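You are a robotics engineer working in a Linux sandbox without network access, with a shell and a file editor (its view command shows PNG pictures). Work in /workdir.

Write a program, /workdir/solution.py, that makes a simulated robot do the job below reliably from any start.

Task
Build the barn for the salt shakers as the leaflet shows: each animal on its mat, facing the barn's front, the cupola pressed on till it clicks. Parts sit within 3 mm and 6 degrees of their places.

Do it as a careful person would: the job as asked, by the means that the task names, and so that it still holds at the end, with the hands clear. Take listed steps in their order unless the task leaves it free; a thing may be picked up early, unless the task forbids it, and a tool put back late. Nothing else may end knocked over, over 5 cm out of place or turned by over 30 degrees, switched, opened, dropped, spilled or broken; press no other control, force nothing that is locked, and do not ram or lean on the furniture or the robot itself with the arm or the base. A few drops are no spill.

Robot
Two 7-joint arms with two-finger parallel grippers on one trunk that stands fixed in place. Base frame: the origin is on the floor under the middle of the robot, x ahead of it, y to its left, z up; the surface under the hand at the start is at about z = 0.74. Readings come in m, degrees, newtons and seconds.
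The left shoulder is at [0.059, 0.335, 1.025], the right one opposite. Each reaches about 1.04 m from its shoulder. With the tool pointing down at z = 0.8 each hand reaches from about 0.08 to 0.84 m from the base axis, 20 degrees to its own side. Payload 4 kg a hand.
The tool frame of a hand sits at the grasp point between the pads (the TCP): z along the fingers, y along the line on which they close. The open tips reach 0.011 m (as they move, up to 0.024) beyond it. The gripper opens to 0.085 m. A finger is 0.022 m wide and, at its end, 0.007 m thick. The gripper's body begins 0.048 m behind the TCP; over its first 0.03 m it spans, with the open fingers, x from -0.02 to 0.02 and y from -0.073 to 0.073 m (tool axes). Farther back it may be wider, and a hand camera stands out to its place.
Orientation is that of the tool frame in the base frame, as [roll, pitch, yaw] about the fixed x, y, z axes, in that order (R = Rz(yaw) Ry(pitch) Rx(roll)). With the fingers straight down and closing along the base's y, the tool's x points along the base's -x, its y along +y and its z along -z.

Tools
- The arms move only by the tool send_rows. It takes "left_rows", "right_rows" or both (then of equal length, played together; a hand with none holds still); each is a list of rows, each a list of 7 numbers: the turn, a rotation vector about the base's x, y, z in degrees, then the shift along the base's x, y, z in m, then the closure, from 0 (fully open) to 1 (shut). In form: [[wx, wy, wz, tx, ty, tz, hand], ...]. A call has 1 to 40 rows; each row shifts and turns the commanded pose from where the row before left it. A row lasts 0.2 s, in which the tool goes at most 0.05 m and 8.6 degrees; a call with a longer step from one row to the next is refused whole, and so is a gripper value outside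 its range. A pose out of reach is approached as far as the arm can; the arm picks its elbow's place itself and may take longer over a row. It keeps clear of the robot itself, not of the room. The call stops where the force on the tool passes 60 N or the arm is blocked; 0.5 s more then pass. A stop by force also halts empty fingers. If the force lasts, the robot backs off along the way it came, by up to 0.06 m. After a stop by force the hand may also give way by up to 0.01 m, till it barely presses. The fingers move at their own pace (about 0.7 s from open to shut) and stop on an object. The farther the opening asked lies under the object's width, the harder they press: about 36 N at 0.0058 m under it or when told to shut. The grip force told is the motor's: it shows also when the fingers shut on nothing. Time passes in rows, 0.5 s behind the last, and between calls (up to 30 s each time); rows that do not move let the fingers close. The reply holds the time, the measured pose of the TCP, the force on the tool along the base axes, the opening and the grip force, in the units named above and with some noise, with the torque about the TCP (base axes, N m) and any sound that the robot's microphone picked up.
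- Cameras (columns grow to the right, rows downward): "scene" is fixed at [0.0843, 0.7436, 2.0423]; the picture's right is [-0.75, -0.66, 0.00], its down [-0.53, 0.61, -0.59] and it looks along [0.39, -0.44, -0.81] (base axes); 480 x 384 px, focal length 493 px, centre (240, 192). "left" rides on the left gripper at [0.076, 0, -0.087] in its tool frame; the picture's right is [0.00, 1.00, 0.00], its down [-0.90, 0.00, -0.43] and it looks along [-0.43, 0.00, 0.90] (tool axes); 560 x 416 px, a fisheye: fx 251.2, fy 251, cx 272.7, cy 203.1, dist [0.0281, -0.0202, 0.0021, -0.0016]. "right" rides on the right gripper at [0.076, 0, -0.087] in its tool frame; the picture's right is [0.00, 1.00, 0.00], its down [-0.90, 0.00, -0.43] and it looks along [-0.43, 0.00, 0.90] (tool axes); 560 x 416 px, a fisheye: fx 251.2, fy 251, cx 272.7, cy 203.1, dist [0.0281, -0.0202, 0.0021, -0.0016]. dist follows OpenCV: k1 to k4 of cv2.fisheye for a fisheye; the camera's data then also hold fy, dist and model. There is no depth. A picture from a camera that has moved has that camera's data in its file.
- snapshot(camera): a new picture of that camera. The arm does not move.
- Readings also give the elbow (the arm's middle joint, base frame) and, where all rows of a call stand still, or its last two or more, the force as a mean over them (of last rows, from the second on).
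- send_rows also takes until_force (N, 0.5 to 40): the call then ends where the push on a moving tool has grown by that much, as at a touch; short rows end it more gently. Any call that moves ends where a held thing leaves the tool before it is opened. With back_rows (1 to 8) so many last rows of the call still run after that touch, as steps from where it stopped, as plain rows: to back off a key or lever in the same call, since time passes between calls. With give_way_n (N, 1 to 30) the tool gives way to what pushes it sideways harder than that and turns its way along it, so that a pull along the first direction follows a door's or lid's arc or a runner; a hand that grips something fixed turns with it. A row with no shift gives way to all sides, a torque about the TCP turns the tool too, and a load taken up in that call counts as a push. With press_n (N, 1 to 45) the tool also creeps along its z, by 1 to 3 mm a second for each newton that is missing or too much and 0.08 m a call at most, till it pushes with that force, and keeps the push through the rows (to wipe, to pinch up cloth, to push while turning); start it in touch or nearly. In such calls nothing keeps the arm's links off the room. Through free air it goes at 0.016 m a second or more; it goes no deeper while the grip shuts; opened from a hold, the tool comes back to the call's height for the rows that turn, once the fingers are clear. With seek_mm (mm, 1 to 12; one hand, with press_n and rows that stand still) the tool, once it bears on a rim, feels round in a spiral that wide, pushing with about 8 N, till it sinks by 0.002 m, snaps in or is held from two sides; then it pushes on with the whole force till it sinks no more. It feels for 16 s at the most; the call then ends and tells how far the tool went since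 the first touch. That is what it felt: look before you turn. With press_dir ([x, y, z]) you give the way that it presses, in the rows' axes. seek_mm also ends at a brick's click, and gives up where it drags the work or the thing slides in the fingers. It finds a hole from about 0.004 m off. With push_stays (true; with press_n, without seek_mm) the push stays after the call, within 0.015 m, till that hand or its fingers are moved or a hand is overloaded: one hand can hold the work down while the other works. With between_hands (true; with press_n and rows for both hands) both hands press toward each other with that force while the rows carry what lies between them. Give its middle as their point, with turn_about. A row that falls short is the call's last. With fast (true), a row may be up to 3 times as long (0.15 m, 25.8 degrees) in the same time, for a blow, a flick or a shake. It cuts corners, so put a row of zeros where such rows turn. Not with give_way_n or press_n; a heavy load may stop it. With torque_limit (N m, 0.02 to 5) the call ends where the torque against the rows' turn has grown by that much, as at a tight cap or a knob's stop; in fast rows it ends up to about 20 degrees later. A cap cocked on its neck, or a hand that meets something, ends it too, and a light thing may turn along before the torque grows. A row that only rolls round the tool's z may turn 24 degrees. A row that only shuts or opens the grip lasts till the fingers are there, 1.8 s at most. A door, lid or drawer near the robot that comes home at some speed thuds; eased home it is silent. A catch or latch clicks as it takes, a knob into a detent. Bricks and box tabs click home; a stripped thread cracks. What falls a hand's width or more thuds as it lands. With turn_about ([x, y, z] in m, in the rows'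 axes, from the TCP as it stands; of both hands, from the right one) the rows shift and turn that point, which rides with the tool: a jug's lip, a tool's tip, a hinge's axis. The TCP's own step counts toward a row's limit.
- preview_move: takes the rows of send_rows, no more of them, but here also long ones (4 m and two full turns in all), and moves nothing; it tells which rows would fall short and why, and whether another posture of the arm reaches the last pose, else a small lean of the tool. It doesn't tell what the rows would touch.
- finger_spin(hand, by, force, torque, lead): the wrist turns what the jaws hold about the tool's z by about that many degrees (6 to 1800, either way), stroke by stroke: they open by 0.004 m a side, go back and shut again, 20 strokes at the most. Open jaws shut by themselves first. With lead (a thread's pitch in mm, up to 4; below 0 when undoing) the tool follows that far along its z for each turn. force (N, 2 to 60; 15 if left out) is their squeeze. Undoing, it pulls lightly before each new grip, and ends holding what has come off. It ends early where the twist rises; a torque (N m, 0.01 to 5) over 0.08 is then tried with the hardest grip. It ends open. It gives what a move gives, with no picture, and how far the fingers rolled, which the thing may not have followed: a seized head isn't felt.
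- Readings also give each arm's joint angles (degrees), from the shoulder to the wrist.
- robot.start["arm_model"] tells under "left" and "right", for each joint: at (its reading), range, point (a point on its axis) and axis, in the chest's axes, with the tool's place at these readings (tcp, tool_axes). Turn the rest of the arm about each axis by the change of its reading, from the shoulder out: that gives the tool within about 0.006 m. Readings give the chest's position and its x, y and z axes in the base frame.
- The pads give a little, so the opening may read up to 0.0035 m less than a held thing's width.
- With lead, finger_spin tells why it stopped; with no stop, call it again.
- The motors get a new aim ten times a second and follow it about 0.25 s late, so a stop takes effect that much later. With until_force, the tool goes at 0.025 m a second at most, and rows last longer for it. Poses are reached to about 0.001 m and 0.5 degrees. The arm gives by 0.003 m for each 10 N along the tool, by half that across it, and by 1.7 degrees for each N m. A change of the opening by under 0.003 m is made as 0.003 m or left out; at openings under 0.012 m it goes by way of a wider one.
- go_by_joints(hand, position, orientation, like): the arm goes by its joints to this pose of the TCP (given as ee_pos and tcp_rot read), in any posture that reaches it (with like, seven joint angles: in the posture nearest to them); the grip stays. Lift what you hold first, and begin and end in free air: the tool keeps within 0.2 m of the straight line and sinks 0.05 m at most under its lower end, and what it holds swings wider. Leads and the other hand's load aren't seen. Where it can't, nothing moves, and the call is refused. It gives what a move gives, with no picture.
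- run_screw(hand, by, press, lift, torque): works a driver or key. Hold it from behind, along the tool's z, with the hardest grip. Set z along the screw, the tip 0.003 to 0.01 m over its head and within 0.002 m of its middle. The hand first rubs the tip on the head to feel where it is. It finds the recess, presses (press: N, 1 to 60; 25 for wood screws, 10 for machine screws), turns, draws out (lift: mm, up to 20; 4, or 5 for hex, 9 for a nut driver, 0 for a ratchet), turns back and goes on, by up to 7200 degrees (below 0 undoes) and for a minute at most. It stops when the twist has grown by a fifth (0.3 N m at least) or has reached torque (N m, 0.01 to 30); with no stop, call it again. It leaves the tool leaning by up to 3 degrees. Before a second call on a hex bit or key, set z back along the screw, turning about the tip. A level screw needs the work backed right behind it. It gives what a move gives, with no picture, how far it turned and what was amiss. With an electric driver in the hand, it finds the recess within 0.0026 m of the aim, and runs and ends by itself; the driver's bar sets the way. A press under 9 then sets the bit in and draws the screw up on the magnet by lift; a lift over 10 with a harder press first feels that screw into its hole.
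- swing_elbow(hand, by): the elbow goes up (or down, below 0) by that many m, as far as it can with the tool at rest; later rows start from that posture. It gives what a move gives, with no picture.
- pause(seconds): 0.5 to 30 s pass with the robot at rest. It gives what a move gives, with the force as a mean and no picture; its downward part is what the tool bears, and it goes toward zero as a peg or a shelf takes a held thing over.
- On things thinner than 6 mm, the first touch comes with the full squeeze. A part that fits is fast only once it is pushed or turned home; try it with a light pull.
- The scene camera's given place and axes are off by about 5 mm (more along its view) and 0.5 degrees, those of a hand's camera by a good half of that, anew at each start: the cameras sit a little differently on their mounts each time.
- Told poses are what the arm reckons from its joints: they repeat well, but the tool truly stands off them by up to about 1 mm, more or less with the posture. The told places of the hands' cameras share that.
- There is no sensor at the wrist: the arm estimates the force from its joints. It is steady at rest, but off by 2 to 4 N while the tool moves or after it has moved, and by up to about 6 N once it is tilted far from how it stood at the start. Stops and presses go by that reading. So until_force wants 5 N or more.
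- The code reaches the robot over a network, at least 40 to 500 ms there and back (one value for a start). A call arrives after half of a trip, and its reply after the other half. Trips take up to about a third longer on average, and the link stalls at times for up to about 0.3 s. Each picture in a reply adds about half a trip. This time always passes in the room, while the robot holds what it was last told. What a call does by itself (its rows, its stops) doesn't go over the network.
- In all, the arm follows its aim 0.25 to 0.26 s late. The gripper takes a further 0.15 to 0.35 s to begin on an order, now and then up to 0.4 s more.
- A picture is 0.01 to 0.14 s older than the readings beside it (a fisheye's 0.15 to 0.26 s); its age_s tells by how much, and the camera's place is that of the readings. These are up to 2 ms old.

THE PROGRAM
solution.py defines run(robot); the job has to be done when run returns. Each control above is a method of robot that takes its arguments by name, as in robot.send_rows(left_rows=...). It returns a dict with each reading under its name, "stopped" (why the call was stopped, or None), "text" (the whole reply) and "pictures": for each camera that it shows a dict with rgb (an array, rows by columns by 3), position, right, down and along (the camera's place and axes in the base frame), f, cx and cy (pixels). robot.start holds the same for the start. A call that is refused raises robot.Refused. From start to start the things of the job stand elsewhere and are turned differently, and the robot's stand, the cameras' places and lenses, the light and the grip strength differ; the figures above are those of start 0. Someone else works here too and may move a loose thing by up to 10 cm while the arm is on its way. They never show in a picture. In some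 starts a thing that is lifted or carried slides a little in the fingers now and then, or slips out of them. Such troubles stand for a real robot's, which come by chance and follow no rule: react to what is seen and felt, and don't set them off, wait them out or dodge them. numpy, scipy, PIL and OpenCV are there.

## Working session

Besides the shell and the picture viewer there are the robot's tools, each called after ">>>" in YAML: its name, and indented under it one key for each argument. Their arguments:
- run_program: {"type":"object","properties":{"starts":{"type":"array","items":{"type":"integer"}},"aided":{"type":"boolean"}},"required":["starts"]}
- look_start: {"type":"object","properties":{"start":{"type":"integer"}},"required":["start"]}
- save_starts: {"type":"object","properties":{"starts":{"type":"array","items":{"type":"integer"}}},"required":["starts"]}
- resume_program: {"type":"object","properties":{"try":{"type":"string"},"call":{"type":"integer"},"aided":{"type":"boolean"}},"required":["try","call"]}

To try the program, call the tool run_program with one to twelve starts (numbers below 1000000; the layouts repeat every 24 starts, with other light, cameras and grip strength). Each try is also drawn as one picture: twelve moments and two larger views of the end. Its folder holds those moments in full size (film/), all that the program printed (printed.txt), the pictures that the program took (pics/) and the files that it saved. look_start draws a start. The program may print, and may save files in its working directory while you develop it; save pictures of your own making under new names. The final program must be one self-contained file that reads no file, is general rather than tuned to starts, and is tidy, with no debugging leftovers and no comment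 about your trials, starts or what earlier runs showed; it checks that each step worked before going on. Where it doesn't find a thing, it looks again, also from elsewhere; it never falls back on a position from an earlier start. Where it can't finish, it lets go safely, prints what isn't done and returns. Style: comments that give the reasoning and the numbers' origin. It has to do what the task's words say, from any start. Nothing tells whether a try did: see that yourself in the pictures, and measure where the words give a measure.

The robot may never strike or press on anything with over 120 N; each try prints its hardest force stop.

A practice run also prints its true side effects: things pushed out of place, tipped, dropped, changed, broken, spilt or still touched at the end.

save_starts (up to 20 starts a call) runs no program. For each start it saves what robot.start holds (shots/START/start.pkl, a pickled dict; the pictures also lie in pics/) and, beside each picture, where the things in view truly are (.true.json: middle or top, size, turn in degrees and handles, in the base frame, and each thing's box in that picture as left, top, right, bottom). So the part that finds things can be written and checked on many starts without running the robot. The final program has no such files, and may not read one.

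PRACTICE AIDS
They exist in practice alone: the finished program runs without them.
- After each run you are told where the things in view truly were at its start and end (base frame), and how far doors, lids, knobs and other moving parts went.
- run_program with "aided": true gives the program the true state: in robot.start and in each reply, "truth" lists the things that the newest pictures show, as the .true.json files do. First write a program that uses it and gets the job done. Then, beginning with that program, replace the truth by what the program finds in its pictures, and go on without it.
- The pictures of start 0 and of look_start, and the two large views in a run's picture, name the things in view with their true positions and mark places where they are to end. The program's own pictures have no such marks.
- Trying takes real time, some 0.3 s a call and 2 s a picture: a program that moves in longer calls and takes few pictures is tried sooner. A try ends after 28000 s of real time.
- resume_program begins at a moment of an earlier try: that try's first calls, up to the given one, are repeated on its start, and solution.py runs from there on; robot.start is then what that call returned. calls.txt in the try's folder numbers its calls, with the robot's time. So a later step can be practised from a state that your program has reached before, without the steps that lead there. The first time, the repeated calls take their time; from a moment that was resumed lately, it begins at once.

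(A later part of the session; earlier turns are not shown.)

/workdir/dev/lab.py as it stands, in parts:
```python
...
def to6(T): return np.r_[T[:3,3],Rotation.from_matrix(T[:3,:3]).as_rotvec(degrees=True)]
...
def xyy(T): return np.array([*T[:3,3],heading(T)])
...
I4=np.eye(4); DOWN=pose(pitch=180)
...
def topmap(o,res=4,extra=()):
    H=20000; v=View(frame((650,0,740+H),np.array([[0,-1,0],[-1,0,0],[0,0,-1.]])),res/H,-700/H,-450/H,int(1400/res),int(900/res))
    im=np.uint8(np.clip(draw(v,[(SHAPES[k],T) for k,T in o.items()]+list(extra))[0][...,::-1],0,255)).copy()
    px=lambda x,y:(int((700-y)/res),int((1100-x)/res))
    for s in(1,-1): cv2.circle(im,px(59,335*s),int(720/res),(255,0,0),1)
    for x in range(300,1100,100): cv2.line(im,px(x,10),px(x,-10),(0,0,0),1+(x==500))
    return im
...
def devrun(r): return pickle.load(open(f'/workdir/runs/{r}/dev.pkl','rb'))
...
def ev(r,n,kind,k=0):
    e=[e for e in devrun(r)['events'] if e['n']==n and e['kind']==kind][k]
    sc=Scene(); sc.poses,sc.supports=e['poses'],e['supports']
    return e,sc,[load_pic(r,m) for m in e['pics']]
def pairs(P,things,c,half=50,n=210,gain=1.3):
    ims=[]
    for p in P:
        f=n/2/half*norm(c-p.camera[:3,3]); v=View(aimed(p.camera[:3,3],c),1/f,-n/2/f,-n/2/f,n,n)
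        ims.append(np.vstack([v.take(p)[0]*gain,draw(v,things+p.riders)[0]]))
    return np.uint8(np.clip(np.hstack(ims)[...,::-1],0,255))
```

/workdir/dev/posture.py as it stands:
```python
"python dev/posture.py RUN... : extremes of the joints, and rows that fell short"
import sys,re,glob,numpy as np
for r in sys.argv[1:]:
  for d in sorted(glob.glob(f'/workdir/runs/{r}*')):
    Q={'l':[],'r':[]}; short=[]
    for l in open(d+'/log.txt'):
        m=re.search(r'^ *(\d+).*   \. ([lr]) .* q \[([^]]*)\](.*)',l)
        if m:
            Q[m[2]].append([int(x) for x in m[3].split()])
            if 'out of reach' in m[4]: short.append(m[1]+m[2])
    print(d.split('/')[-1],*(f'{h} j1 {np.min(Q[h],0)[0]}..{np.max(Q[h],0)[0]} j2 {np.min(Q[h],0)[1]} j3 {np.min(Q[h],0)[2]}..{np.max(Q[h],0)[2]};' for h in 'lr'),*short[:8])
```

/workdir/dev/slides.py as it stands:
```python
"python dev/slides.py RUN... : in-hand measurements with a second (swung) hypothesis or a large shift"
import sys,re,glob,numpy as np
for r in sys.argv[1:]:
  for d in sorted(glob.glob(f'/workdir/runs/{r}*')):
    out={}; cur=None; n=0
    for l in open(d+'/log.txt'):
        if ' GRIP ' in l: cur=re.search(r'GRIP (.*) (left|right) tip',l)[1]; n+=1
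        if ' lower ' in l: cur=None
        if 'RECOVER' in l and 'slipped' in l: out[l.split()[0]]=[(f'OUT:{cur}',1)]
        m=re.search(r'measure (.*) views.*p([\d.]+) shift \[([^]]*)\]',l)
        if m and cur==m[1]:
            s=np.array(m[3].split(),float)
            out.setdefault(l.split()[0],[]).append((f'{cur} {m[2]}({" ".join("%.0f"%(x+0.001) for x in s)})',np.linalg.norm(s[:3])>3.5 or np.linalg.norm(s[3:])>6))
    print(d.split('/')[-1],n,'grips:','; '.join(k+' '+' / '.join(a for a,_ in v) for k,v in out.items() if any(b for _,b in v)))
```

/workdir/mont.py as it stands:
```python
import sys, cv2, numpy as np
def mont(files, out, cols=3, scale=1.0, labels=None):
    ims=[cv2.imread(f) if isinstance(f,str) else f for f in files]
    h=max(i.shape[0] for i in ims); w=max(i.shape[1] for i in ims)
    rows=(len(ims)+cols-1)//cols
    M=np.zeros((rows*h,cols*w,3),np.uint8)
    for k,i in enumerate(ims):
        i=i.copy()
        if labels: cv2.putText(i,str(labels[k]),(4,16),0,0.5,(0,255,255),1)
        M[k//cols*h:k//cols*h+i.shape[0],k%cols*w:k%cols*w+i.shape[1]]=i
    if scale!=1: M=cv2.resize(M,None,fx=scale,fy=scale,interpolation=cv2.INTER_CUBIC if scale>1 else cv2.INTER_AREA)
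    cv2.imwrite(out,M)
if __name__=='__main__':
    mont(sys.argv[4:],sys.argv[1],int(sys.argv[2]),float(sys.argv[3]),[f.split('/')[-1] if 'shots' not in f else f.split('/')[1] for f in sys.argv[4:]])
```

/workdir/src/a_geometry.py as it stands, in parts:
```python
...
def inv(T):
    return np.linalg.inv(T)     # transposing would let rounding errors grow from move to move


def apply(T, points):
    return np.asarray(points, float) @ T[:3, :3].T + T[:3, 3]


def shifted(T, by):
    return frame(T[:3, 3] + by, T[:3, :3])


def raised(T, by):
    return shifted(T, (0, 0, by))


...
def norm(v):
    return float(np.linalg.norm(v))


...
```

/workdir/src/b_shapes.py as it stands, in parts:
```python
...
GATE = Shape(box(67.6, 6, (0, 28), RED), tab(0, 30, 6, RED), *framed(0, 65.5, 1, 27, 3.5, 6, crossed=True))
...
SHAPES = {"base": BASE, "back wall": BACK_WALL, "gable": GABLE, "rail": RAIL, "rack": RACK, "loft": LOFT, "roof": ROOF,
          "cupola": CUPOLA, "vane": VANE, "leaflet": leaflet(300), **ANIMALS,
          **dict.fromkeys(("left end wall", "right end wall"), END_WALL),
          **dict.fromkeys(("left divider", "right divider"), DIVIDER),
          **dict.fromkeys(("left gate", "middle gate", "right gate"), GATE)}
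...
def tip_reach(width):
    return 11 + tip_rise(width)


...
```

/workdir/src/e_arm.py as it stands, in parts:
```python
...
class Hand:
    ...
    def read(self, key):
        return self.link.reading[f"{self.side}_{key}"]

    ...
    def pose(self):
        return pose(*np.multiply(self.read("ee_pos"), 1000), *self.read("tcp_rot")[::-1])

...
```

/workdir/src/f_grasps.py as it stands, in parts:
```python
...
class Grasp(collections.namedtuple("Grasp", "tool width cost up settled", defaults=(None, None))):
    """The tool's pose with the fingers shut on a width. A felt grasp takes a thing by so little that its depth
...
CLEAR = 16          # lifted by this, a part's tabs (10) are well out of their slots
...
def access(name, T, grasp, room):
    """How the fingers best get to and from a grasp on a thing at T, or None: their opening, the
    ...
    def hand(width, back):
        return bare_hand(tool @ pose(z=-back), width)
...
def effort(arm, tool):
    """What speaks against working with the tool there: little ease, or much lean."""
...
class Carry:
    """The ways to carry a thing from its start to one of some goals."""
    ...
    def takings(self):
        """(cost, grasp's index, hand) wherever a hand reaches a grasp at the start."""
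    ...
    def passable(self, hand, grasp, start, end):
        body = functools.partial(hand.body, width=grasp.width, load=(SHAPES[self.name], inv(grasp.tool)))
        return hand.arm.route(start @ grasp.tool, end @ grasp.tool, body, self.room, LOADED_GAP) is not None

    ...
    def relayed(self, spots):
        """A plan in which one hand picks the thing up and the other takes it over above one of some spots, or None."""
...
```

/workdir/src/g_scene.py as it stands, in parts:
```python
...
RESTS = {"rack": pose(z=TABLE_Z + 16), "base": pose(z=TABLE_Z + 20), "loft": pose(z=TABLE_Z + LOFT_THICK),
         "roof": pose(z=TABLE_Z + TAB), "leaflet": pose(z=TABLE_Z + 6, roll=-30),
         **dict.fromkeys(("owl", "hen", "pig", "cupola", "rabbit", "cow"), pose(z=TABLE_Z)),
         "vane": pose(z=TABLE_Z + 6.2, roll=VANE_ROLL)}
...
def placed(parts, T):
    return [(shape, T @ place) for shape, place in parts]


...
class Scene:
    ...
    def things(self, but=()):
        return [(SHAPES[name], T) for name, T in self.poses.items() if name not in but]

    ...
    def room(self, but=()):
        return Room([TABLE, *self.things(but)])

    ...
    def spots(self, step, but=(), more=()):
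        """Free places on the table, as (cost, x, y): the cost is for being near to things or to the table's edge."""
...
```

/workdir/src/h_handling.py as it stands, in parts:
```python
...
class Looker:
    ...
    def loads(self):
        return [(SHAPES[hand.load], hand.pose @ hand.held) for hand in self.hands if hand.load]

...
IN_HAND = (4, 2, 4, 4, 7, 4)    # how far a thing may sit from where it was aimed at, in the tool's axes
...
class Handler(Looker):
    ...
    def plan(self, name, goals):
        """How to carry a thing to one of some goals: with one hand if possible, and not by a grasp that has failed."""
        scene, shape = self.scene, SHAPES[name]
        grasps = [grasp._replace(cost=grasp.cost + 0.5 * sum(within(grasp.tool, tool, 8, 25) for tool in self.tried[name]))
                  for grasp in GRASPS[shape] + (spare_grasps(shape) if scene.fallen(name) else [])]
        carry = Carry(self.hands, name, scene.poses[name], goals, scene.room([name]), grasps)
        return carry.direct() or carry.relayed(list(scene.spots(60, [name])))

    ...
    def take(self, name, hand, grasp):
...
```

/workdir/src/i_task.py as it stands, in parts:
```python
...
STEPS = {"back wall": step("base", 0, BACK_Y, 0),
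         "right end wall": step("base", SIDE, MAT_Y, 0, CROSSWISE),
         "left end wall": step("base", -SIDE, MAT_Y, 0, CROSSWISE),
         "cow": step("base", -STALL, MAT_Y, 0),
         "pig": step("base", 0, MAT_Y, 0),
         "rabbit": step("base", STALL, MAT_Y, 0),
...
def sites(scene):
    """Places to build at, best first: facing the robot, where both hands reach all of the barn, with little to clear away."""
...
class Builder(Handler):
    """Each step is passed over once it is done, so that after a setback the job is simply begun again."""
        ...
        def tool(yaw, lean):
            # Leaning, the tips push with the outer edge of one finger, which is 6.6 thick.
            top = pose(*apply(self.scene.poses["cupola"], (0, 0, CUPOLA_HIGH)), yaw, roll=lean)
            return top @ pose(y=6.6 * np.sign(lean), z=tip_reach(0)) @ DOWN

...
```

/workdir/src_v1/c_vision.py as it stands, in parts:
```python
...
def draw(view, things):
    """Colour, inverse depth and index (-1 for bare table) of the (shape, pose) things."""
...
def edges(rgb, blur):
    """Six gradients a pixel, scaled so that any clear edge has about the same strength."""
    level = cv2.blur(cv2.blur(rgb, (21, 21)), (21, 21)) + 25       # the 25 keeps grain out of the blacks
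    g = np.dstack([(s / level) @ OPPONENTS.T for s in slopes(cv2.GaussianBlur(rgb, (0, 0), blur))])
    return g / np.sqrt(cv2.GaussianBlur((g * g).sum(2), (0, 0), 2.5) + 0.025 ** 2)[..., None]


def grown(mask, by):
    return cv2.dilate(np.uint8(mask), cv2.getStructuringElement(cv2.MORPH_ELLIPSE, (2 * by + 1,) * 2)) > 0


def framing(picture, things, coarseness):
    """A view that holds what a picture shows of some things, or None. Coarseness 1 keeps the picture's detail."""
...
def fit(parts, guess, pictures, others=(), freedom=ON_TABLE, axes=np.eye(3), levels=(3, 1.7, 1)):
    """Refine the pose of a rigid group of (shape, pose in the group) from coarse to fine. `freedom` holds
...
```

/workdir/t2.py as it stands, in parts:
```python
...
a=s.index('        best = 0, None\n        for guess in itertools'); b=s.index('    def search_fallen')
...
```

View /workdir/v/a.png

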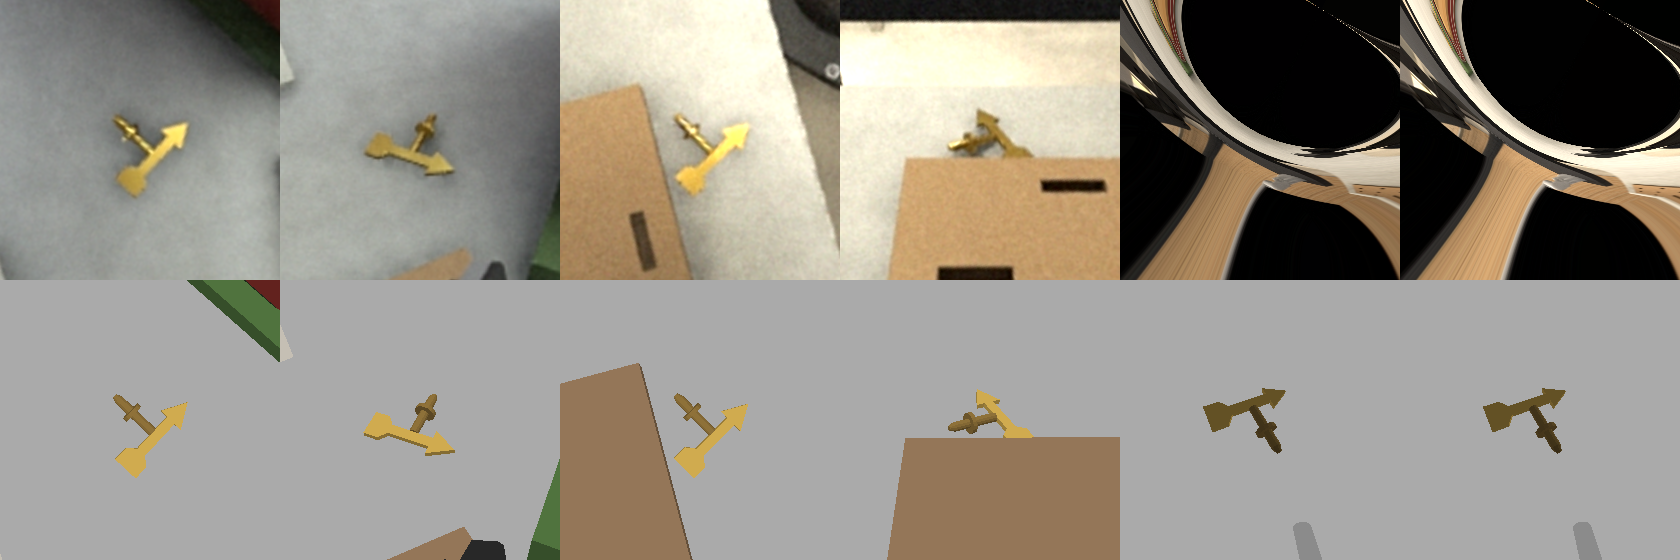

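```bash
cd /workdir && cat dev/mock.py | head -80; cat >> dev/lab.py <<'E'
def builder(r,key,k=0):
    "a Builder in the state of a checkpoint, without a robot"
    c=devrun(r)['ckpt']; st=pickle.loads([v for kk,v in c.items() if kk[1]==key][k])
    class R: start={f'{s}_{k}':v for s in('left','right') for k,v in {'ee_pos':[.4,.4,1.1],'tcp_rot':[180,0,180],'width':.085,'joint angles':[0]*7}.items()}
    b=Builder(R); b.scene.__dict__.update(st['scene']); b.__dict__.update(st['own'])
    for h,d in zip(b.hands,st['hands']): h.__dict__.update(d); h.grasp=h.grasp and Grasp(*h.grasp)
    return b
E
cat > t.py <<'E'
exec(open('dev/lab.py').read())
for r in ('020_start44','020_start60'):
    b=builder(r,'vane'); sc=b.scene; goal=sc.poses['base']@STEPS['vane'].places[0]
    c=Carry(b.hands,'vane',sc.poses['vane'],[goal],sc.room(['vane']))
    print(r,xyy(sc.poses['base']))
    for cost,i,h in sorted(c.takings(),key=lambda t:t[0])[:14]:
        g=c.grasps[i]; print('  %.2f'%cost,i,h.side,g.width,access('vane',c.start,g,c.room))
    sp=list(sc.spots(60,['vane'])); print(len(sp)); print(c.relayed(sp) is not None)
E
python t.py
```

```text
"kinematic mock with perfect vision: tests the planning alone. usage: python dev/mock.py layouts..."
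exec(open('/workdir/dev/lab.py').read())
import traceback
class Fake:
    class Refused(Exception): pass
    def __init__(s,n):
        st=pickle.load(open(f'/workdir/shots/{n}/start.pkl','rb')); s.start={k:v for k,v in st.items() if k!='pictures'}; s.r=dict(s.start); s.T={}; s.t=0; s.calls=0; s.w={}
        for h in('left','right'): s.T[h]=pose(*np.array(st[h+'_ee_pos'])*1000,*st[h+'_tcp_rot'][::-1])
    def upd(s,h):
        T=s.T[h]; s.r=dict(s.r); s.r[h+'_ee_pos']=T[:3,3]/1000; s.r[h+'_tcp_rot']=Rotation.from_matrix(T[:3,:3]).as_euler('xyz',degrees=True)
        s.r[h+'_joint angles']=Arm(h).joints(T)
    def pause(s,seconds): return s.r
    def go_by_joints(s,hand,position,orientation,like):
        s.T[hand]=pose(*np.array(position)*1000,*orientation[::-1]); s.upd(hand); s.r['stopped']=None; s.r['text']=''; return s.r
    def send_rows(s,left_rows=None,right_rows=None,until_force=None,**kw):
        h='left' if left_rows else 'right'; s.calls+=1; s.t+=0.7
        for r in left_rows or right_rows:
            assert norm(r[3:6])<=0.05 and norm(r[:3])<=8.6,r
            s.T[h]=frame(s.T[h][:3,3]+np.array(r[3:6])*1000,spin(r[:3])@s.T[h][:3,:3]); s.t+=max(.2,norm(r[3:6])/.025 if until_force else 0)
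        s.upd(h); s.r[h+'_width']=s.w.get(h,0)/1000 if r[6]==1 else OPEN*(1-r[6])/1000; s.r['stopped']=None; s.r['text']='heard: snap'
        if r[6]<1: s.w[h]=0
        return s.r
TB='-t' in sys.argv
class Pic:
    def __init__(s,cam): s.camera=cam; s.riders=[]
class M(Builder):
    def survey(s):
        for h in s.hands: s.unfold(h)
        o=layout(s.n)
        if s.n in LEAF: o['leaflet']=pose(*LEAF[s.n][:2],746,LEAF[s.n][2],roll=-30)
        for k in RESTS:
            if k in o: s.scene.enter(k,pose(*o[k][:2,3],yaw=heading(o[k]))@RESTS[k])
        s.scene.refit=s.scene.shows=lambda *a,**k:True
    def picture(s,hand,shot=None): s.pics+=1; return Pic(hand.pose@hand.mount)
    def measure(s,name,guesses,pictures,*a):
        if len(pictures)<2: s.log.append('ONEVIEW')
        return 0.9,guesses[0]
    def lower(s,hand,tool,support): hand.feel(between(hand.aim,tool,2,2)); return True
    def grip(s,name,where,hand,grasp,way):
        old=hand.feel; oo=hand.open_to
        def open_to(w): s.link.robot.w[hand.side]=(grasp.settled or grasp).width; oo(w)
        hand.open_to=open_to
        if grasp.felt:
            g=where()@grasp.tool; up=where()[:3,:3]@grasp.up; hand.feel=lambda path,force=7:old([T for T in path if (T-g)[:3,3]@up>=-.5],force)
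        super().grip(name,where,hand,grasp,way); hand.__dict__.pop('feel',None); del hand.open_to; s.way=way
    def recover(s,e):
        if TB: traceback.print_exception(e)
        pickle.dump((s.scene.__dict__|dict(refit=None,shows=None),[(h.aim,h.load,h.grasp and tuple(h.grasp),h.width) for h in s.hands]),open(f'/workdir/v/fail{s.n}.pkl','wb')); raise RuntimeError('%s: %s'%(s.job,e))
    def carry(s,name,goals,support=None,plan=None):
        start=s.scene.poses[name]; t=time.time(); room=s.scene.room([name]); super().carry(name,goals,support,plan); p=s.errand.plan; g=goals()[p.goal]
        q=p.then or p; w1=access(name,start,p.grasp,room); w2=access(name,g,q.grasp,room); tip=lambda p:apply(p.grasp.tool,(0,0,tip_reach(p.grasp.width))).round()
        lean=lambda T,p:angle((T@p.grasp.tool)[:3,2],(0,0,-1))
        s.log.append('%-14s %s tip%s w%.0f lean %2.0f/%2.0f ease %.1f/%.1f margin %.1f/%.1f cost %.1f to %s'%(name,p.hand.side[0],tip(p),p.grasp.width,lean(start,p),lean(g,q),p.hand.arm.ease(start@p.grasp.tool),q.hand.arm.ease(g@q.grasp.tool),w1.margin,w2.margin,p.cost,xyy(g).round()))
        if p.then: s.log.append('   RELAY tip%s at %s leans %.0f/%.0f ease %.1f/%.1f margin %.1f'%(tip(q),p.meeting[:3,3].round(),lean(p.meeting,p),lean(p.meeting,q),*(x.hand.arm.ease(p.meeting@x.grasp.tool) for x in (p,q)),s.way.margin))
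        s.costs.append((round(p.cost,1),name+'*'*bool(p.then)))
LEAF={0:(790,440,-80),12:(795,437,-93),1:(900,360,-90),3:(790,400,-90),4:(850,400,-85),8:(760,500,-90),16:(748,400,-87)}
def make(n):
    b=M(Fake(n)); b.n=n; b.log=[]; b.costs=[]; b.pics=0; return b
if __name__=='__main__':
  V='-v' in sys.argv; import io
  for n in [int(a) for a in sys.argv[1:] if a[0]!='-']:
    b=make(n); f=b.link.robot; t=time.time(); res='OK'
    try:
        with contextlib.redirect_stdout(io.StringIO()): b.build()
    except RuntimeError as e: res='FAIL %s'%e
    except Exception: res=traceback.format_exc()
    if V: print('\n'.join(b.log))
    print(n,res,'base',xyy(b.scene.poses.get('base',I4)).round(),'moves',len(b.costs),'oneview',b.log.count('ONEVIEW'),'sim %.0fs calls %d pics %d cpu %.0fs'%(f.t,f.calls,b.pics,time.time()-t),[(float(c),k) for c,k in sorted(b.costs)[-3:] if c>2],flush=True)
    pickle.dump(b.scene.poses,open(f'/workdir/v/end{n}.pkl','wb'))
020_start44 [650.06 -40.98 760.   -60.43]
  0.42 5 left 12 Access(opening=np.float64(32.0), margin=np.float64(7.451473389800201), retreat=70)
  0.52 4 left 12 Access(opening=np.float64(32.0), margin=np.float64(7.451473389800206), retreat=70)
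  0.79 10 left 12 Access(opening=np.float64(32.0), margin=np.float64(6.642252017858383), retreat=70)
  0.79 11 left 12 Access(opening=np.float64(32.0), margin=np.float64(6.642252017858377), retreat=70)
  0.91 19 left 12 Access(opening=np.float64(32.0), margin=np.float64(3.2649401277425376), retreat=70)
  1.10 18 left 12 Access(opening=np.float64(32.0), margin=np.float64(3.2649401277425376), retreat=70)
  1.24 13 left 12 Access(opening=np.float64(32.0), margin=np.float64(6.674094838612138), retreat=70)
  1.24 12 left 12 Access(opening=np.float64(32.0), margin=np.float64(6.674094838612138), retreat=70)
  1.41 16 left 12 Access(opening=np.float64(32.0), margin=np.float64(3.210080187736569), retreat=70)
  1.41 17 left 12 Access(opening=np.float64(32.0), margin=np.float64(3.210080187736569), retreat=70)
  1.61 25 left 52.2 Access(opening=np.float64(72.2), margin=8, retreat=70)
  1.84 24 left 52.2 Access(opening=np.float64(72.2), margin=8, retreat=70)
  1.98 22 left 52.2 Access(opening=np.float64(72.2), margin=8, retreat=70)
  1.98 23 left 52.2 Access(opening=np.float64(72.2), margin=8, retreat=70)
49
False
020_start60 [571.65  80.3  760.   -90.79]
  0.16 1 left 12 None
  0.21 3 left 12 None
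  0.21 2 left 12 None
  0.76 15 left 12 None
  0.79 4 left 12 None
  0.79 5 left 12 None
  0.79 9 left 12 None
  0.85 17 left 12 None
  0.85 16 left 12 None
  0.88 0 left 12 None
  1.02 9 right 12 None
  1.02 8 right 12 None
  1.04 0 right 12 None
  1.04 1 right 12 None
45
False
```

```bash
cd /workdir && cat > t.py <<'E'
exec(open('dev/lab.py').read())
r='020_start44'
b=builder(r,'vane'); sc=b.scene; goal=sc.poses['base']@STEPS['vane'].places[0]
c=Carry(b.hands,'vane',sc.poses['vane'],[goal],sc.room(['vane']))
P=sorted((g.cost+effort(h.arm,goal@g.tool),i,h.side) for i,g in enumerate(c.grasps) if not g.felt for h in b.hands)
print([(round(float(a),1),i,s) for a,i,s in P if a<99][:30])
h=b.hands[0]
for i in (5,4,10,11):
  for tgt in ((450,250,850),(700,300,900),(480,-250,900)):
    T=shifted(c.start,np.array(tgt)-c.start[:3,3]); print(i,tgt,c.passable(h,c.grasps[i],raised(c.start,CLEAR),T))
old=c.meeting
def m(plan,spots):
    r=old(plan,spots); print('meeting',plan.hand.side,r is not None); return r
c.meeting=m
c.relayed(list(sc.spots(60,['vane'])))
b=builder(r,'lay_base'); ims=[topmap(b.scene.poses),topmap(sc.poses)]
for s in sites(b.scene)[:8]: print(xyy(s))
cv2.imwrite('v/a.png',cv2.resize(np.hstack(ims),None,fx=2,fy=2))
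E
python t.py
```

```text
[(0.5, 43, 'left'), (0.7, 69, 'left'), (1.0, 45, 'left'), (1.0, 44, 'left'), (1.0, 95, 'left'), (1.0, 42, 'left'), (1.0, 41, 'left'), (1.1, 40, 'left'), (1.2, 71, 'left'), (1.2, 70, 'left'), (1.2, 67, 'left'), (1.2, 68, 'left'), (1.3, 66, 'left'), (1.5, 97, 'left'), (1.5, 96, 'left'), (1.6, 94, 'left'), (1.6, 47, 'left'), (1.6, 46, 'left'), (1.8, 73, 'left'), (1.8, 72, 'left'), (2.1, 99, 'left'), (2.1, 98, 'left')]
5 (450, 250, 850) True
5 (700, 300, 900) True
5 (480, -250, 900) True
4 (450, 250, 850) True
4 (700, 300, 900) True
4 (480, -250, 900) True
10 (450, 250, 850) True
10 (700, 300, 900) True
10 (480, -250, 900) True
11 (450, 250, 850) True
11 (700, 300, 900) True
11 (480, -250, 900) True
[650. -40. 760. -60.]
[ 470.  -25.  760. -120.]
[ 470.  -70.  760. -120.]
```

View /workdir/v/a.png

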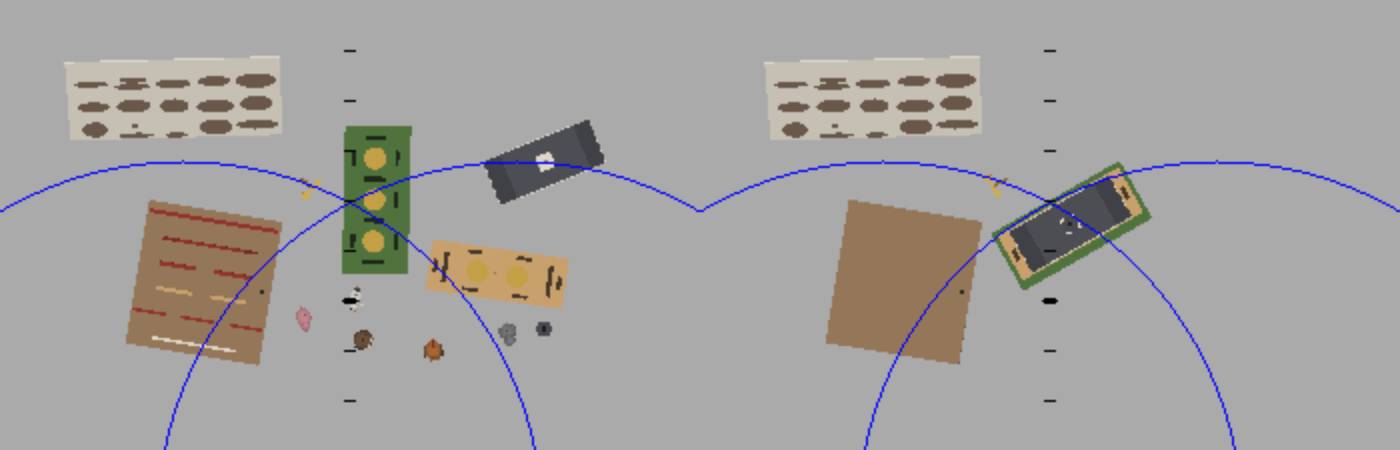

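```bash
cd /workdir
cat > t.py <<'E'
exec(open('dev/lab.py').read())
def sums(things,pictures,others):
    S=[]
    for picture in pictures:
        view = framing(picture, things, 1.5)
        if view is None: continue
        rgb, inside = view.take(picture)
        (without, _, hider), (colour, _, owner) = (draw(view, picture.riders + others + more) for more in ([], things))
        seen, without, drawn = edges(rgb, 0.8), edges(without, 1.1), edges(colour, 1.1)
        change = ((drawn - without) ** 2).sum(2) > 0.05
        change &= ~grown(~inside | (owner >= 0) & (owner < len(picture.riders)), 2)
        seen, drawn = (seen - 0.8 * without)[change], (drawn - without)[change]
        S.append(((seen * drawn).sum(), (seen * seen).sum(), (drawn * drawn).sum()))
    return np.array(S)
cases=[('45',485),('45',496),('45',526),('45',572),('47',52),('47',552),('48',36),('50',37),('50',410),('50',432),('51',35),('53',36),('53',212),('53',434),('53',558),('54',441),('54',555),('58',365),('58',493),('60',36),('60',380),('44',441)]
for r,n in cases:
    e,sc,P=ev('020_start'+r,n,'guess'); name=e['name']; T0=e['T']; th=[(SHAPES[name],I4)]
    m=e['pics'][0]; tool=m[2]; w=m[3]; pads=tool@pose(z=tip_reach(w)-10); O=sc.things()
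    out=[]
    for by in (0,-12,12,-25,25,-40,40,-60,60,-80,80):
      for sl in (0,7):
        f=fit(th,pads@pose(pitch=by)@inv(pads)@raised(T0,-sl),P,O,IN_HAND,tool[:3,:3],levels=(5,3,1.7))
        S=sums(placed(th,f.pose),P,O); s=S.sum(0)
        d=to6(inv(pads)@f.pose@inv(T0)@pads)
        out.append((s[0]/math.sqrt((s[1]+25)*(s[2]+25)),f.score,s[0]**2/s[2],np.mean(S[:,0]/np.sqrt((S[:,1]+25)*(S[:,2]+25))),f.count,d))
    print(r,n,name,'first: p%.2f sc%.2f E%.0f mp%.2f'%out[0][:4],out[0][5].round())
    far=[o for o in out if abs(o[5][4]-out[0][5][4])>15 or norm(o[5][:3]-out[0][5][:3])>8]
    print('      best far:',' | '.join(k+('%.2f'%max(o[i] for o in far))+str(max(far,key=lambda o:o[i])[5][[0,2,4]].round()) for i,k in enumerate(('p','sc','E','mp'))),flush=True)
E
time python t.py
```

```text
45 485 vane first: p0.63 sc0.61 E510 mp0.47 [-1.  1.  2. -1. -1. -1.]
      best far: p0.84[  6.  -1. -52.] | sc0.85[  3.   1. -44.] | E1404.26[  6.  -1. -52.] | mp0.82[  6.  -1. -52.]
45 496 vane first: p0.40 sc0.42 E198 mp0.32 [-4.  1.  0. -1. -1.  4.]
      best far: p0.51[  1.   0. -25.] | sc0.53[  1.   0. -25.] | E423.11[  1.   0. -25.] | mp0.46[  1.   0. -25.]
45 526 vane first: p0.32 sc0.51 E57 mp0.36 [-1.  1.  0.  1.  0.  0.]
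      best far: p0.26[-1.  1. 42.] | sc0.30[-1.  0. 26.] | E23.54[ -0.   0. -25.] | mp0.22[-1.  1. 42.]
45 572 vane first: p0.57 sc0.62 E157 mp0.56 [-0. -0.  1.  0. -2. -1.]
      best far: p0.30[ -2.   6. -60.] | sc0.39[ 1.  0. 22.] | E55.21[ -2.   6. -60.] | mp0.30[ -2.   6. -60.]
47 52 hen first: p0.53 sc0.57 E723 mp0.55 [-2.  0.  2.  0.  1. -2.]
      best far: p0.49[  7.  -0. -17.] | sc0.51[  7.  -0. -17.] | E558.10[  7.  -0. -17.] | mp0.50[  7.  -0. -17.]
47 552 vane first: p0.55 sc0.55 E514 mp0.54 [ 0. -0. -1. -0.  0.  0.]
      best far: p0.50[-1.  7. 20.] | sc0.49[-1.  7. 20.] | E430.41[-1.  7. 20.] | mp0.47[-1.  7. 20.]
48 36 cow first: p0.50 sc0.50 E684 mp0.50 [-1. -0.  0.  0. -0. -1.]
      best far: p0.31[ -7.   4. -17.] | sc0.32[ -7.   4. -17.] | E225.25[ -7.   4. -17.] | mp0.28[ -7.   4. -17.]
50 37 cow first: p0.35 sc0.41 E251 mp0.46 [ 0.  2. -0.  2. -0. -6.]
      best far: p0.18[  2.  -1. -41.] | sc0.20[  2.  -1. -41.] | E56.58[  2.  -1. -41.] | mp0.16[  2.  -1. -41.]
50 410 hen first: p0.51 sc0.47 E515 mp0.52 [ 1. -1.  1. -1. -0. -0.]
      best far: p0.28[-1.  8. 28.] | sc0.29[  2.   4. -63.] | E155.53[-1.  8. 28.] | mp0.29[-1.  8. 28.]
50 432 owl first: p0.53 sc0.48 E696 mp0.57 [ 0. -1.  1. -0. -0. -0.]
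      best far: p0.42[  5.   4. -28.] | sc0.36[-5.  3. 29.] | E387.79[  5.   4. -28.] | mp0.42[  5.   4. -28.]
51 35 cow first: p0.31 sc0.46 E207 mp0.38 [ 0.  0.  0. -1.  1.  0.]
      best far: p0.13[ -3.  -0. -58.] | sc0.21[-1.  3. 25.] | E27.72[ -3.  -0. -58.] | mp0.19[-2.  3. 81.]
53 36 cow first: p0.53 sc0.51 E820 mp0.53 [-1.  1.  1.  0.  0.  0.]
      best far: p0.39[ -4.   0. -20.] | sc0.32[ -4.   0. -20.] | E403.92[ -4.   0. -20.] | mp0.37[ -4.   0. -20.]
53 212 cow first: p0.50 sc0.52 E291 mp0.41 [ 1. -0.  0. -0. -0.  1.]
      best far: p0.41[  2.   1. -26.] | sc0.44[ 6. -0. 77.] | E194.38[  2.   1. -26.] | mp0.31[  1.   1. -80.]
53 434 hen first: p0.44 sc0.41 E338 mp0.44 [-0.  0.  1.  0.  0. -1.]
      best far: p0.27[ 4.  6. 41.] | sc0.26[ 4.  6. 41.] | E138.01[ 4.  6. 41.] | mp0.29[ 4.  6. 41.]
53 558 vane first: p0.49 sc0.49 E331 mp0.38 [ 2. -1.  0. -0. -3. -1.]
      best far: p0.68[  4.   0. -35.] | sc0.70[  4.   0. -35.] | E930.29[  4.   0. -35.] | mp0.69[  4.   0. -35.]
54 441 hen first: p0.44 sc0.40 E362 mp0.44 [-0.  0.  1.  0. -0. -0.]
      best far: p0.26[ 3.  7. 42.] | sc0.31[ 4.  8. 62.] | E156.42[ 3.  7. 42.] | mp0.27[ 2.  8. 26.]
54 555 vane first: p0.41 sc0.52 E98 mp0.45 [ 0. -0. -0.  1.  1.  1.]
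      best far: p0.32[  5.   5. -12.] | sc0.42[  5.   5. -12.] | E57.71[  5.   5. -12.] | mp0.36[  5.   5. -12.]
58 365 hen first: p0.46 sc0.43 E392 mp0.46 [-1.  1.  1.  0. -0.  0.]
      best far: p0.30[ 2.  7. 26.] | sc0.30[ 5.  7. 63.] | E168.89[ 2.  7. 26.] | mp0.30[ 2.  7. 26.]
58 493 vane first: p0.28 sc0.40 E41 mp0.34 [0. 0. 0. 0. 0. 1.]
      best far: p0.21[ 6.  2. 41.] | sc0.27[ 6.  2. 41.] | E12.36[  1.   1. -25.] | mp0.19[ 6.  2. 41.]
60 36 cow first: p0.34 sc0.49 E235 mp0.47 [ 2. -1.  0. -0.  0. -0.]
      best far: p0.22[ -2.   6. -26.] | sc0.28[ -2.   6. -26.] | E85.25[ -2.   6. -26.] | mp0.24[ -2.   6. -26.]
60 380 hen first: p0.42 sc0.35 E376 mp0.47 [ 0.  1.  0.  1. -1.  0.]
      best far: p0.34[-1. -1. 24.] | sc0.27[-1. -1. 24.] | E260.62[-1. -1. 24.] | mp0.32[-1. -1. 24.]
44 441 rail first: p0.40 sc0.41 E730 mp0.46 [-0.  1.  1. -1.  0.  1.]
      best far: p0.18[-2. -2. 59.] | sc0.28[ 3.  6. 40.] | E89.59[-2. -2. 59.] | mp0.12[-2.  3. 81.]
real	0m56.545s
user	0m56.069s
sys	0m0.314s
```

```bash
cd /workdir && f(){ awk -v a=$2 -v b=$3 '$1>=a && $1<=b' runs/020_start$1/log.txt | sed -e 's/ q \[[^]]*\]//' | grep -v "shows" | cut -c1-165; }; f 54 306 356; echo; f 47 286 289; echo; f 44 405 410; f 45 264 269
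```

```text
 306  744.4    . l 26  [549.5 368.7 868.5] F [1.9 0.1 1.1] w26.0 
 307  744.4 refit rack True p0.92 moved [ 0.7 -0.7  0.  -0.1] at [621.6 290.9 756.  -91.8]
 307  744.4 GRIP left gate left tip [23.  0. 17.] w 6.0 lean 0 open 26 margin 8.0
 308  746.1    . l 4  [549.5 368.7 868.5] F [1.4 0.5 1.2] w26.0 
 309  749.7    . l 15 {'until_force': 7} [549.  368.5 798.2] F [-0.6 -0.3  1.1] w26.0 
 310  749.7 refit rack True p0.89 moved [0.3 0.3 0.  0. ] at [621.9 290.6 756.  -91.8]
 311  751.5    . l 1  [548.9 368.5 798.2] F [-0.6 -0.5  1.2] w6.0 
 312  753.1    . l 5 {'until_force': 20} [548.5 368.7 814.3] F [ 1.1  1.  -0.1] w6.0 
 313  758.5    . l 24  [563.8  21.2 939.2] F [ 0.6 -0.3  0.6] w6.0 
 314  763.8    . l 24 {'until_force': 7} [563.9  21.4 829.1] F [ 0.3 -1.8  2.1] w6.0 
 315  769.4    . r 22  [ 440.  -121.9  931.9] F [ 1.2 -1.  -0.9] w84.8 
 316  770.8    . r 4  [ 439.7 -122.8  933.1] F [ 1.4 -0.6 -1.4] w84.8 
 318  770.8 refit base True p0.85 moved [ 0.5 -0.1  0.   0.2] at [610.4 -39.9 760.  -89.7]
 318  770.8 measure left gate views [318, 317] p0.81 shift [ 1.1 -0.   0.1 -0.  -1.6 -0. ] rel [ 0.  -6.4 26.8 -0.  -1.7 -0.1]
 319  773.8    . l 6  [570.4  21.1 828.2] F [-1.1  1.2  0.4] w6.0 
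 320  776.3    . l 12 {'until_force': 8} [570.8  20.8 810.4] F [ 1.7 -0.1  2.7] w6.0 stopped in row 9 (left hand): the force on the tool changed by as much as was as
 321  779.6    . l 15 {'press_n': 12, 'seek_mm': 3} [571.1  16.2 802.7] F [0.  0.6 1.5] w6.0 the left tool went since the first touch: [0.0002, -0.0038, -0.007] | st
 321  779.6 lower True above 1.2
 322  779.6 refit base True p0.86 moved [ 0.3  0.1  0.  -0.1] at [610.5 -40.2 760.  -89.8]
 323  781.2    . l 1  [570.9  15.9 803. ] F [-0.1  1.4  0.9] w12.8 
 324  783.9    . l 11  [571.2  11.7 872.9] F [ 0.5 -1.   1.8] w12.8 
 326  783.9 refit base True p0.85 moved [-0.1 -0.1  0.  -0.1] at [610.4 -40.2 760.  -89.8]
 326  783.9 measure left gate views [326, 325] p0.79 shift [-2.   0.2  3.  -0.2  3.3 -0.5] rel [ 0.7  0.5  5.  -0.1  5.  -0. ]
 326  783.9 !! fit_in the left gate is not quite in its place
 326  783.9 !!!!! RECOVER left gate the left gate is not quite in its place
 327  787.1    . r pause  [ 439.7 -122.8  933.1] F [ 1.6 -0.5 -1.5] w84.8 
 328  791.7    . l 20  [ 369.8  489.8 1109.7] F [1.1 0.7 1.5] w85.2 
 329  796.7    . r 22  [ 369.9 -490.2 1109.7] F [ 1.4 -0.9 -2.5] w84.8 
 329  796.7 ===== left gate
 329  796.7 plan left gate None cpu 1
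 329  796.7 !! fit_in the left gate has no grasp that takes it to its place
 329  796.7 !!!!! RECOVER left gate the left gate has no grasp that takes it to its place
 330  798.9    . r pause  [ 369.9 -490.2 1109.7] F [ 1.4 -0.8 -2.6] w84.8 
 331  803.7    . l 18  [522.3  81.1 934.2] F [ 0.   0.9 -0.5] w85.2 
 333  807.5    . l 15  [406.9  74.1 869.4] F [ 2.   0.3 -0.1] w85.2 
 335  811.9    . l 18  [ 368.9  491.3 1108.6] F [ 0.3 -1.4 -0.4] w85.2 
 336  813.2    . l 4  [ 369.9  489.4 1110. ] F [-0.4 -0.2  0.1] w85.2 
 337  817.6    . r 18  [ 492.1 -106.7  869.1] F [ 1.3 -0.5 -2.5] w84.8 
 338  819.0    . r 4  [ 494.2 -107.1  867.8] F [ 1.  -0.9 -2.4] w84.8 
 339  819.0 search left gate ((), []) p0.88 (array([571. ,  42.8, 766.3, -89.6]), array([-0.2, -0. ,  1. ])) cpu 2
 339  819.0 ===== left gate
 339  819.0 plan left gate None cpu 1
 339  819.0 plan left gate ('1.7', 'left', None) cpu 0
 340  828.3    . r 18  [ 371.1 -489.1 1110.1] F [ 1.7 -1.6 -0.9] w84.8 
 341  833.5    . l 23  [573.3  24.1 874.1] F [ 0.2 -1.6  1. ] w16.4 
 342  833.5 refit left gate True p0.90 moved [-0.2 -0.1 -0.   0.3] at [570.9  43.  766.3 -89.3]
 342  833.5 GRIP left gate left tip [20.8  0.  17.2] w 6.0 lean 3 open 16 margin 2.9
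 343  835.0    . l 4  [573.3  24.1 874.1] F [ 0.  -1.7  1.3] w16.4 
 344  838.8    . l 16 {'until_force': 7} [571.9  20.3 803.4] F [-0.3  2.   3.4] w16.4 
 345  840.0    . l 1  [572.   20.3 803.6] F [-0.2  1.9  3.6] w6.0 
 346  841.6    . l 5 {'until_force': 20} [571.7  19.4 819.4] F [-0.8 -1.6  0.7] w6.0 
 347  847.2    . l 24  [549.  376.2 944.9] F [-1.1  0.5  1.5] w6.0 
 348  852.9    . l 26 {'until_force': 7} [548.6 375.7 824.3] F [-0.7  0.2  1. ] w6.0 
 349  859.4    . r 28  [406.6 317.1 855.5] F [ 2.  -1.5 -1.9] w84.8 
 351  859.4 refit rack True p0.87 moved [ 0.2 -0.4  0.  -0. ] at [621.5 290.4 756.  -91.8]
 351  859.4 measure left gate views [351, 350] p0.86 shift [-0.4  0.1  0.9  0.   0.4 -0. ] rel [-347.7  -20.1   24.2    0.     0.1   -2.1]
 352  861.9    . l 4  [548.1 375.4 823.5] F [1.3 0.7 0.5] w6.0 
 353  864.9    . l 12 {'until_force': 8} [548.5 375.6 796.9] F [-0.4  0.7  2.2] w6.0 
 353  864.9 lower True above 0.5
 354  864.9 refit rack True p0.86 moved [ 0.   0.3  0.  -0. ] at [621.8 290.4 756.  -91.8]
 355  866.4    . l 1  [548.5 375.6 797. ] F [-0.1  0.8  1.9] w26.0 
 356  869.4    . l 12  [548.7 393.8 863.9] F [-0.7 -1.6  0. ] w26.0 

 286  739.2    . r 6  [ 544.2 -182.2  810. ] F [-3.1  1.8  0. ] w68.0 
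 287  742.3    . r 12 {'until_force': 8} [ 543.8 -182.3  782.9] F [-2.4 -1.2  3.8] w68.0 
 287  742.3 lower True above -0.2
 288  742.3 refit base False p0.55 moved [0. 0. 0. 0.] at [590.8 -99.6 760.  -89.9]
 289  745.6    . r 10  [ 544.5 -181.9  809.9] F [-0.5  0.3 -0.7] w68.0 

 405  982.6    . l 4  [424.8 381.4 858.9] F [ 0.7 -1.   2.4] w26.0 
 406  986.2    . l 15 {'until_force': 7} [424.2 380.6 789.2] F [-1.  -0.3  2.3] w26.0 
 407  986.2 refit rack True p0.95 moved [-0.3 -0.   0.   0.1] at [537.6 294.  756.  -99.4]
 408  987.9    . l 1  [424.4 380.7 789.5] F [-1.  -0.2  2.2] w6.0 
 409  989.5    . l 5 {'until_force': 20} [425.2 381.  805.6] F [-1.7  0.1  0.7] w6.0 
 410  992.8    . l 31  [ 424.2  380.8 1005.5] F [ 0.4 -1.7  0.5] w0.0 stopped in row 15 (left hand): the held thing left the tool; the commanded pose is now the meas
 264  637.0    . l 4  [356.5 412.4 867.6] F [-2.2  0.8 -0.3] w26.0 
 265  640.6    . l 15 {'until_force': 7} [356.6 412.7 797.1] F [-2.9 -0.4  0. ] w26.0 
 266  640.6 refit rack True p0.83 moved [-0.4  0.5  0.   0.1] at [430.2 336.2 756.  -91.7]
 267  642.4    . l 1  [356.7 412.7 797.2] F [-2.9 -0.4  0. ] w6.0 
 268  643.9    . l 5 {'until_force': 20} [356.6 412.8 813.6] F [-1.5  0.4 -1.9] w6.0 
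 269  647.8    . l 26  [424.7 235.9 938.3] F [-2.   1.9 -1.9] w0.0 heard: thud | stopped in row 17 (left hand): the held thing left the tool; the commanded pose is n
```

```bash
cd /workdir && cat > t.py <<'E'
exec(open('dev/lab.py').read())
rows=[]
e,sc,P=ev('020_start54',326,'measure'); T=e['T']; rows.append(pairs(P,[(GATE,T)]+sc.things(),apply(T,(0,0,8)),half=60,n=280))
for r,n in (('020_start47',288),('020_start51',423)):
    e,sc,P=ev(r,n,'refit'); T=e['T']; rows.append(pairs(P[:2],sc.things()+[(SHAPES[k],U) for k,U in e['loads']],apply(T,(0,0,50)),half=190,n=280))
cv2.imwrite('v/a.png',np.hstack(rows))
E
python t.py
```

```text
(no output)
```

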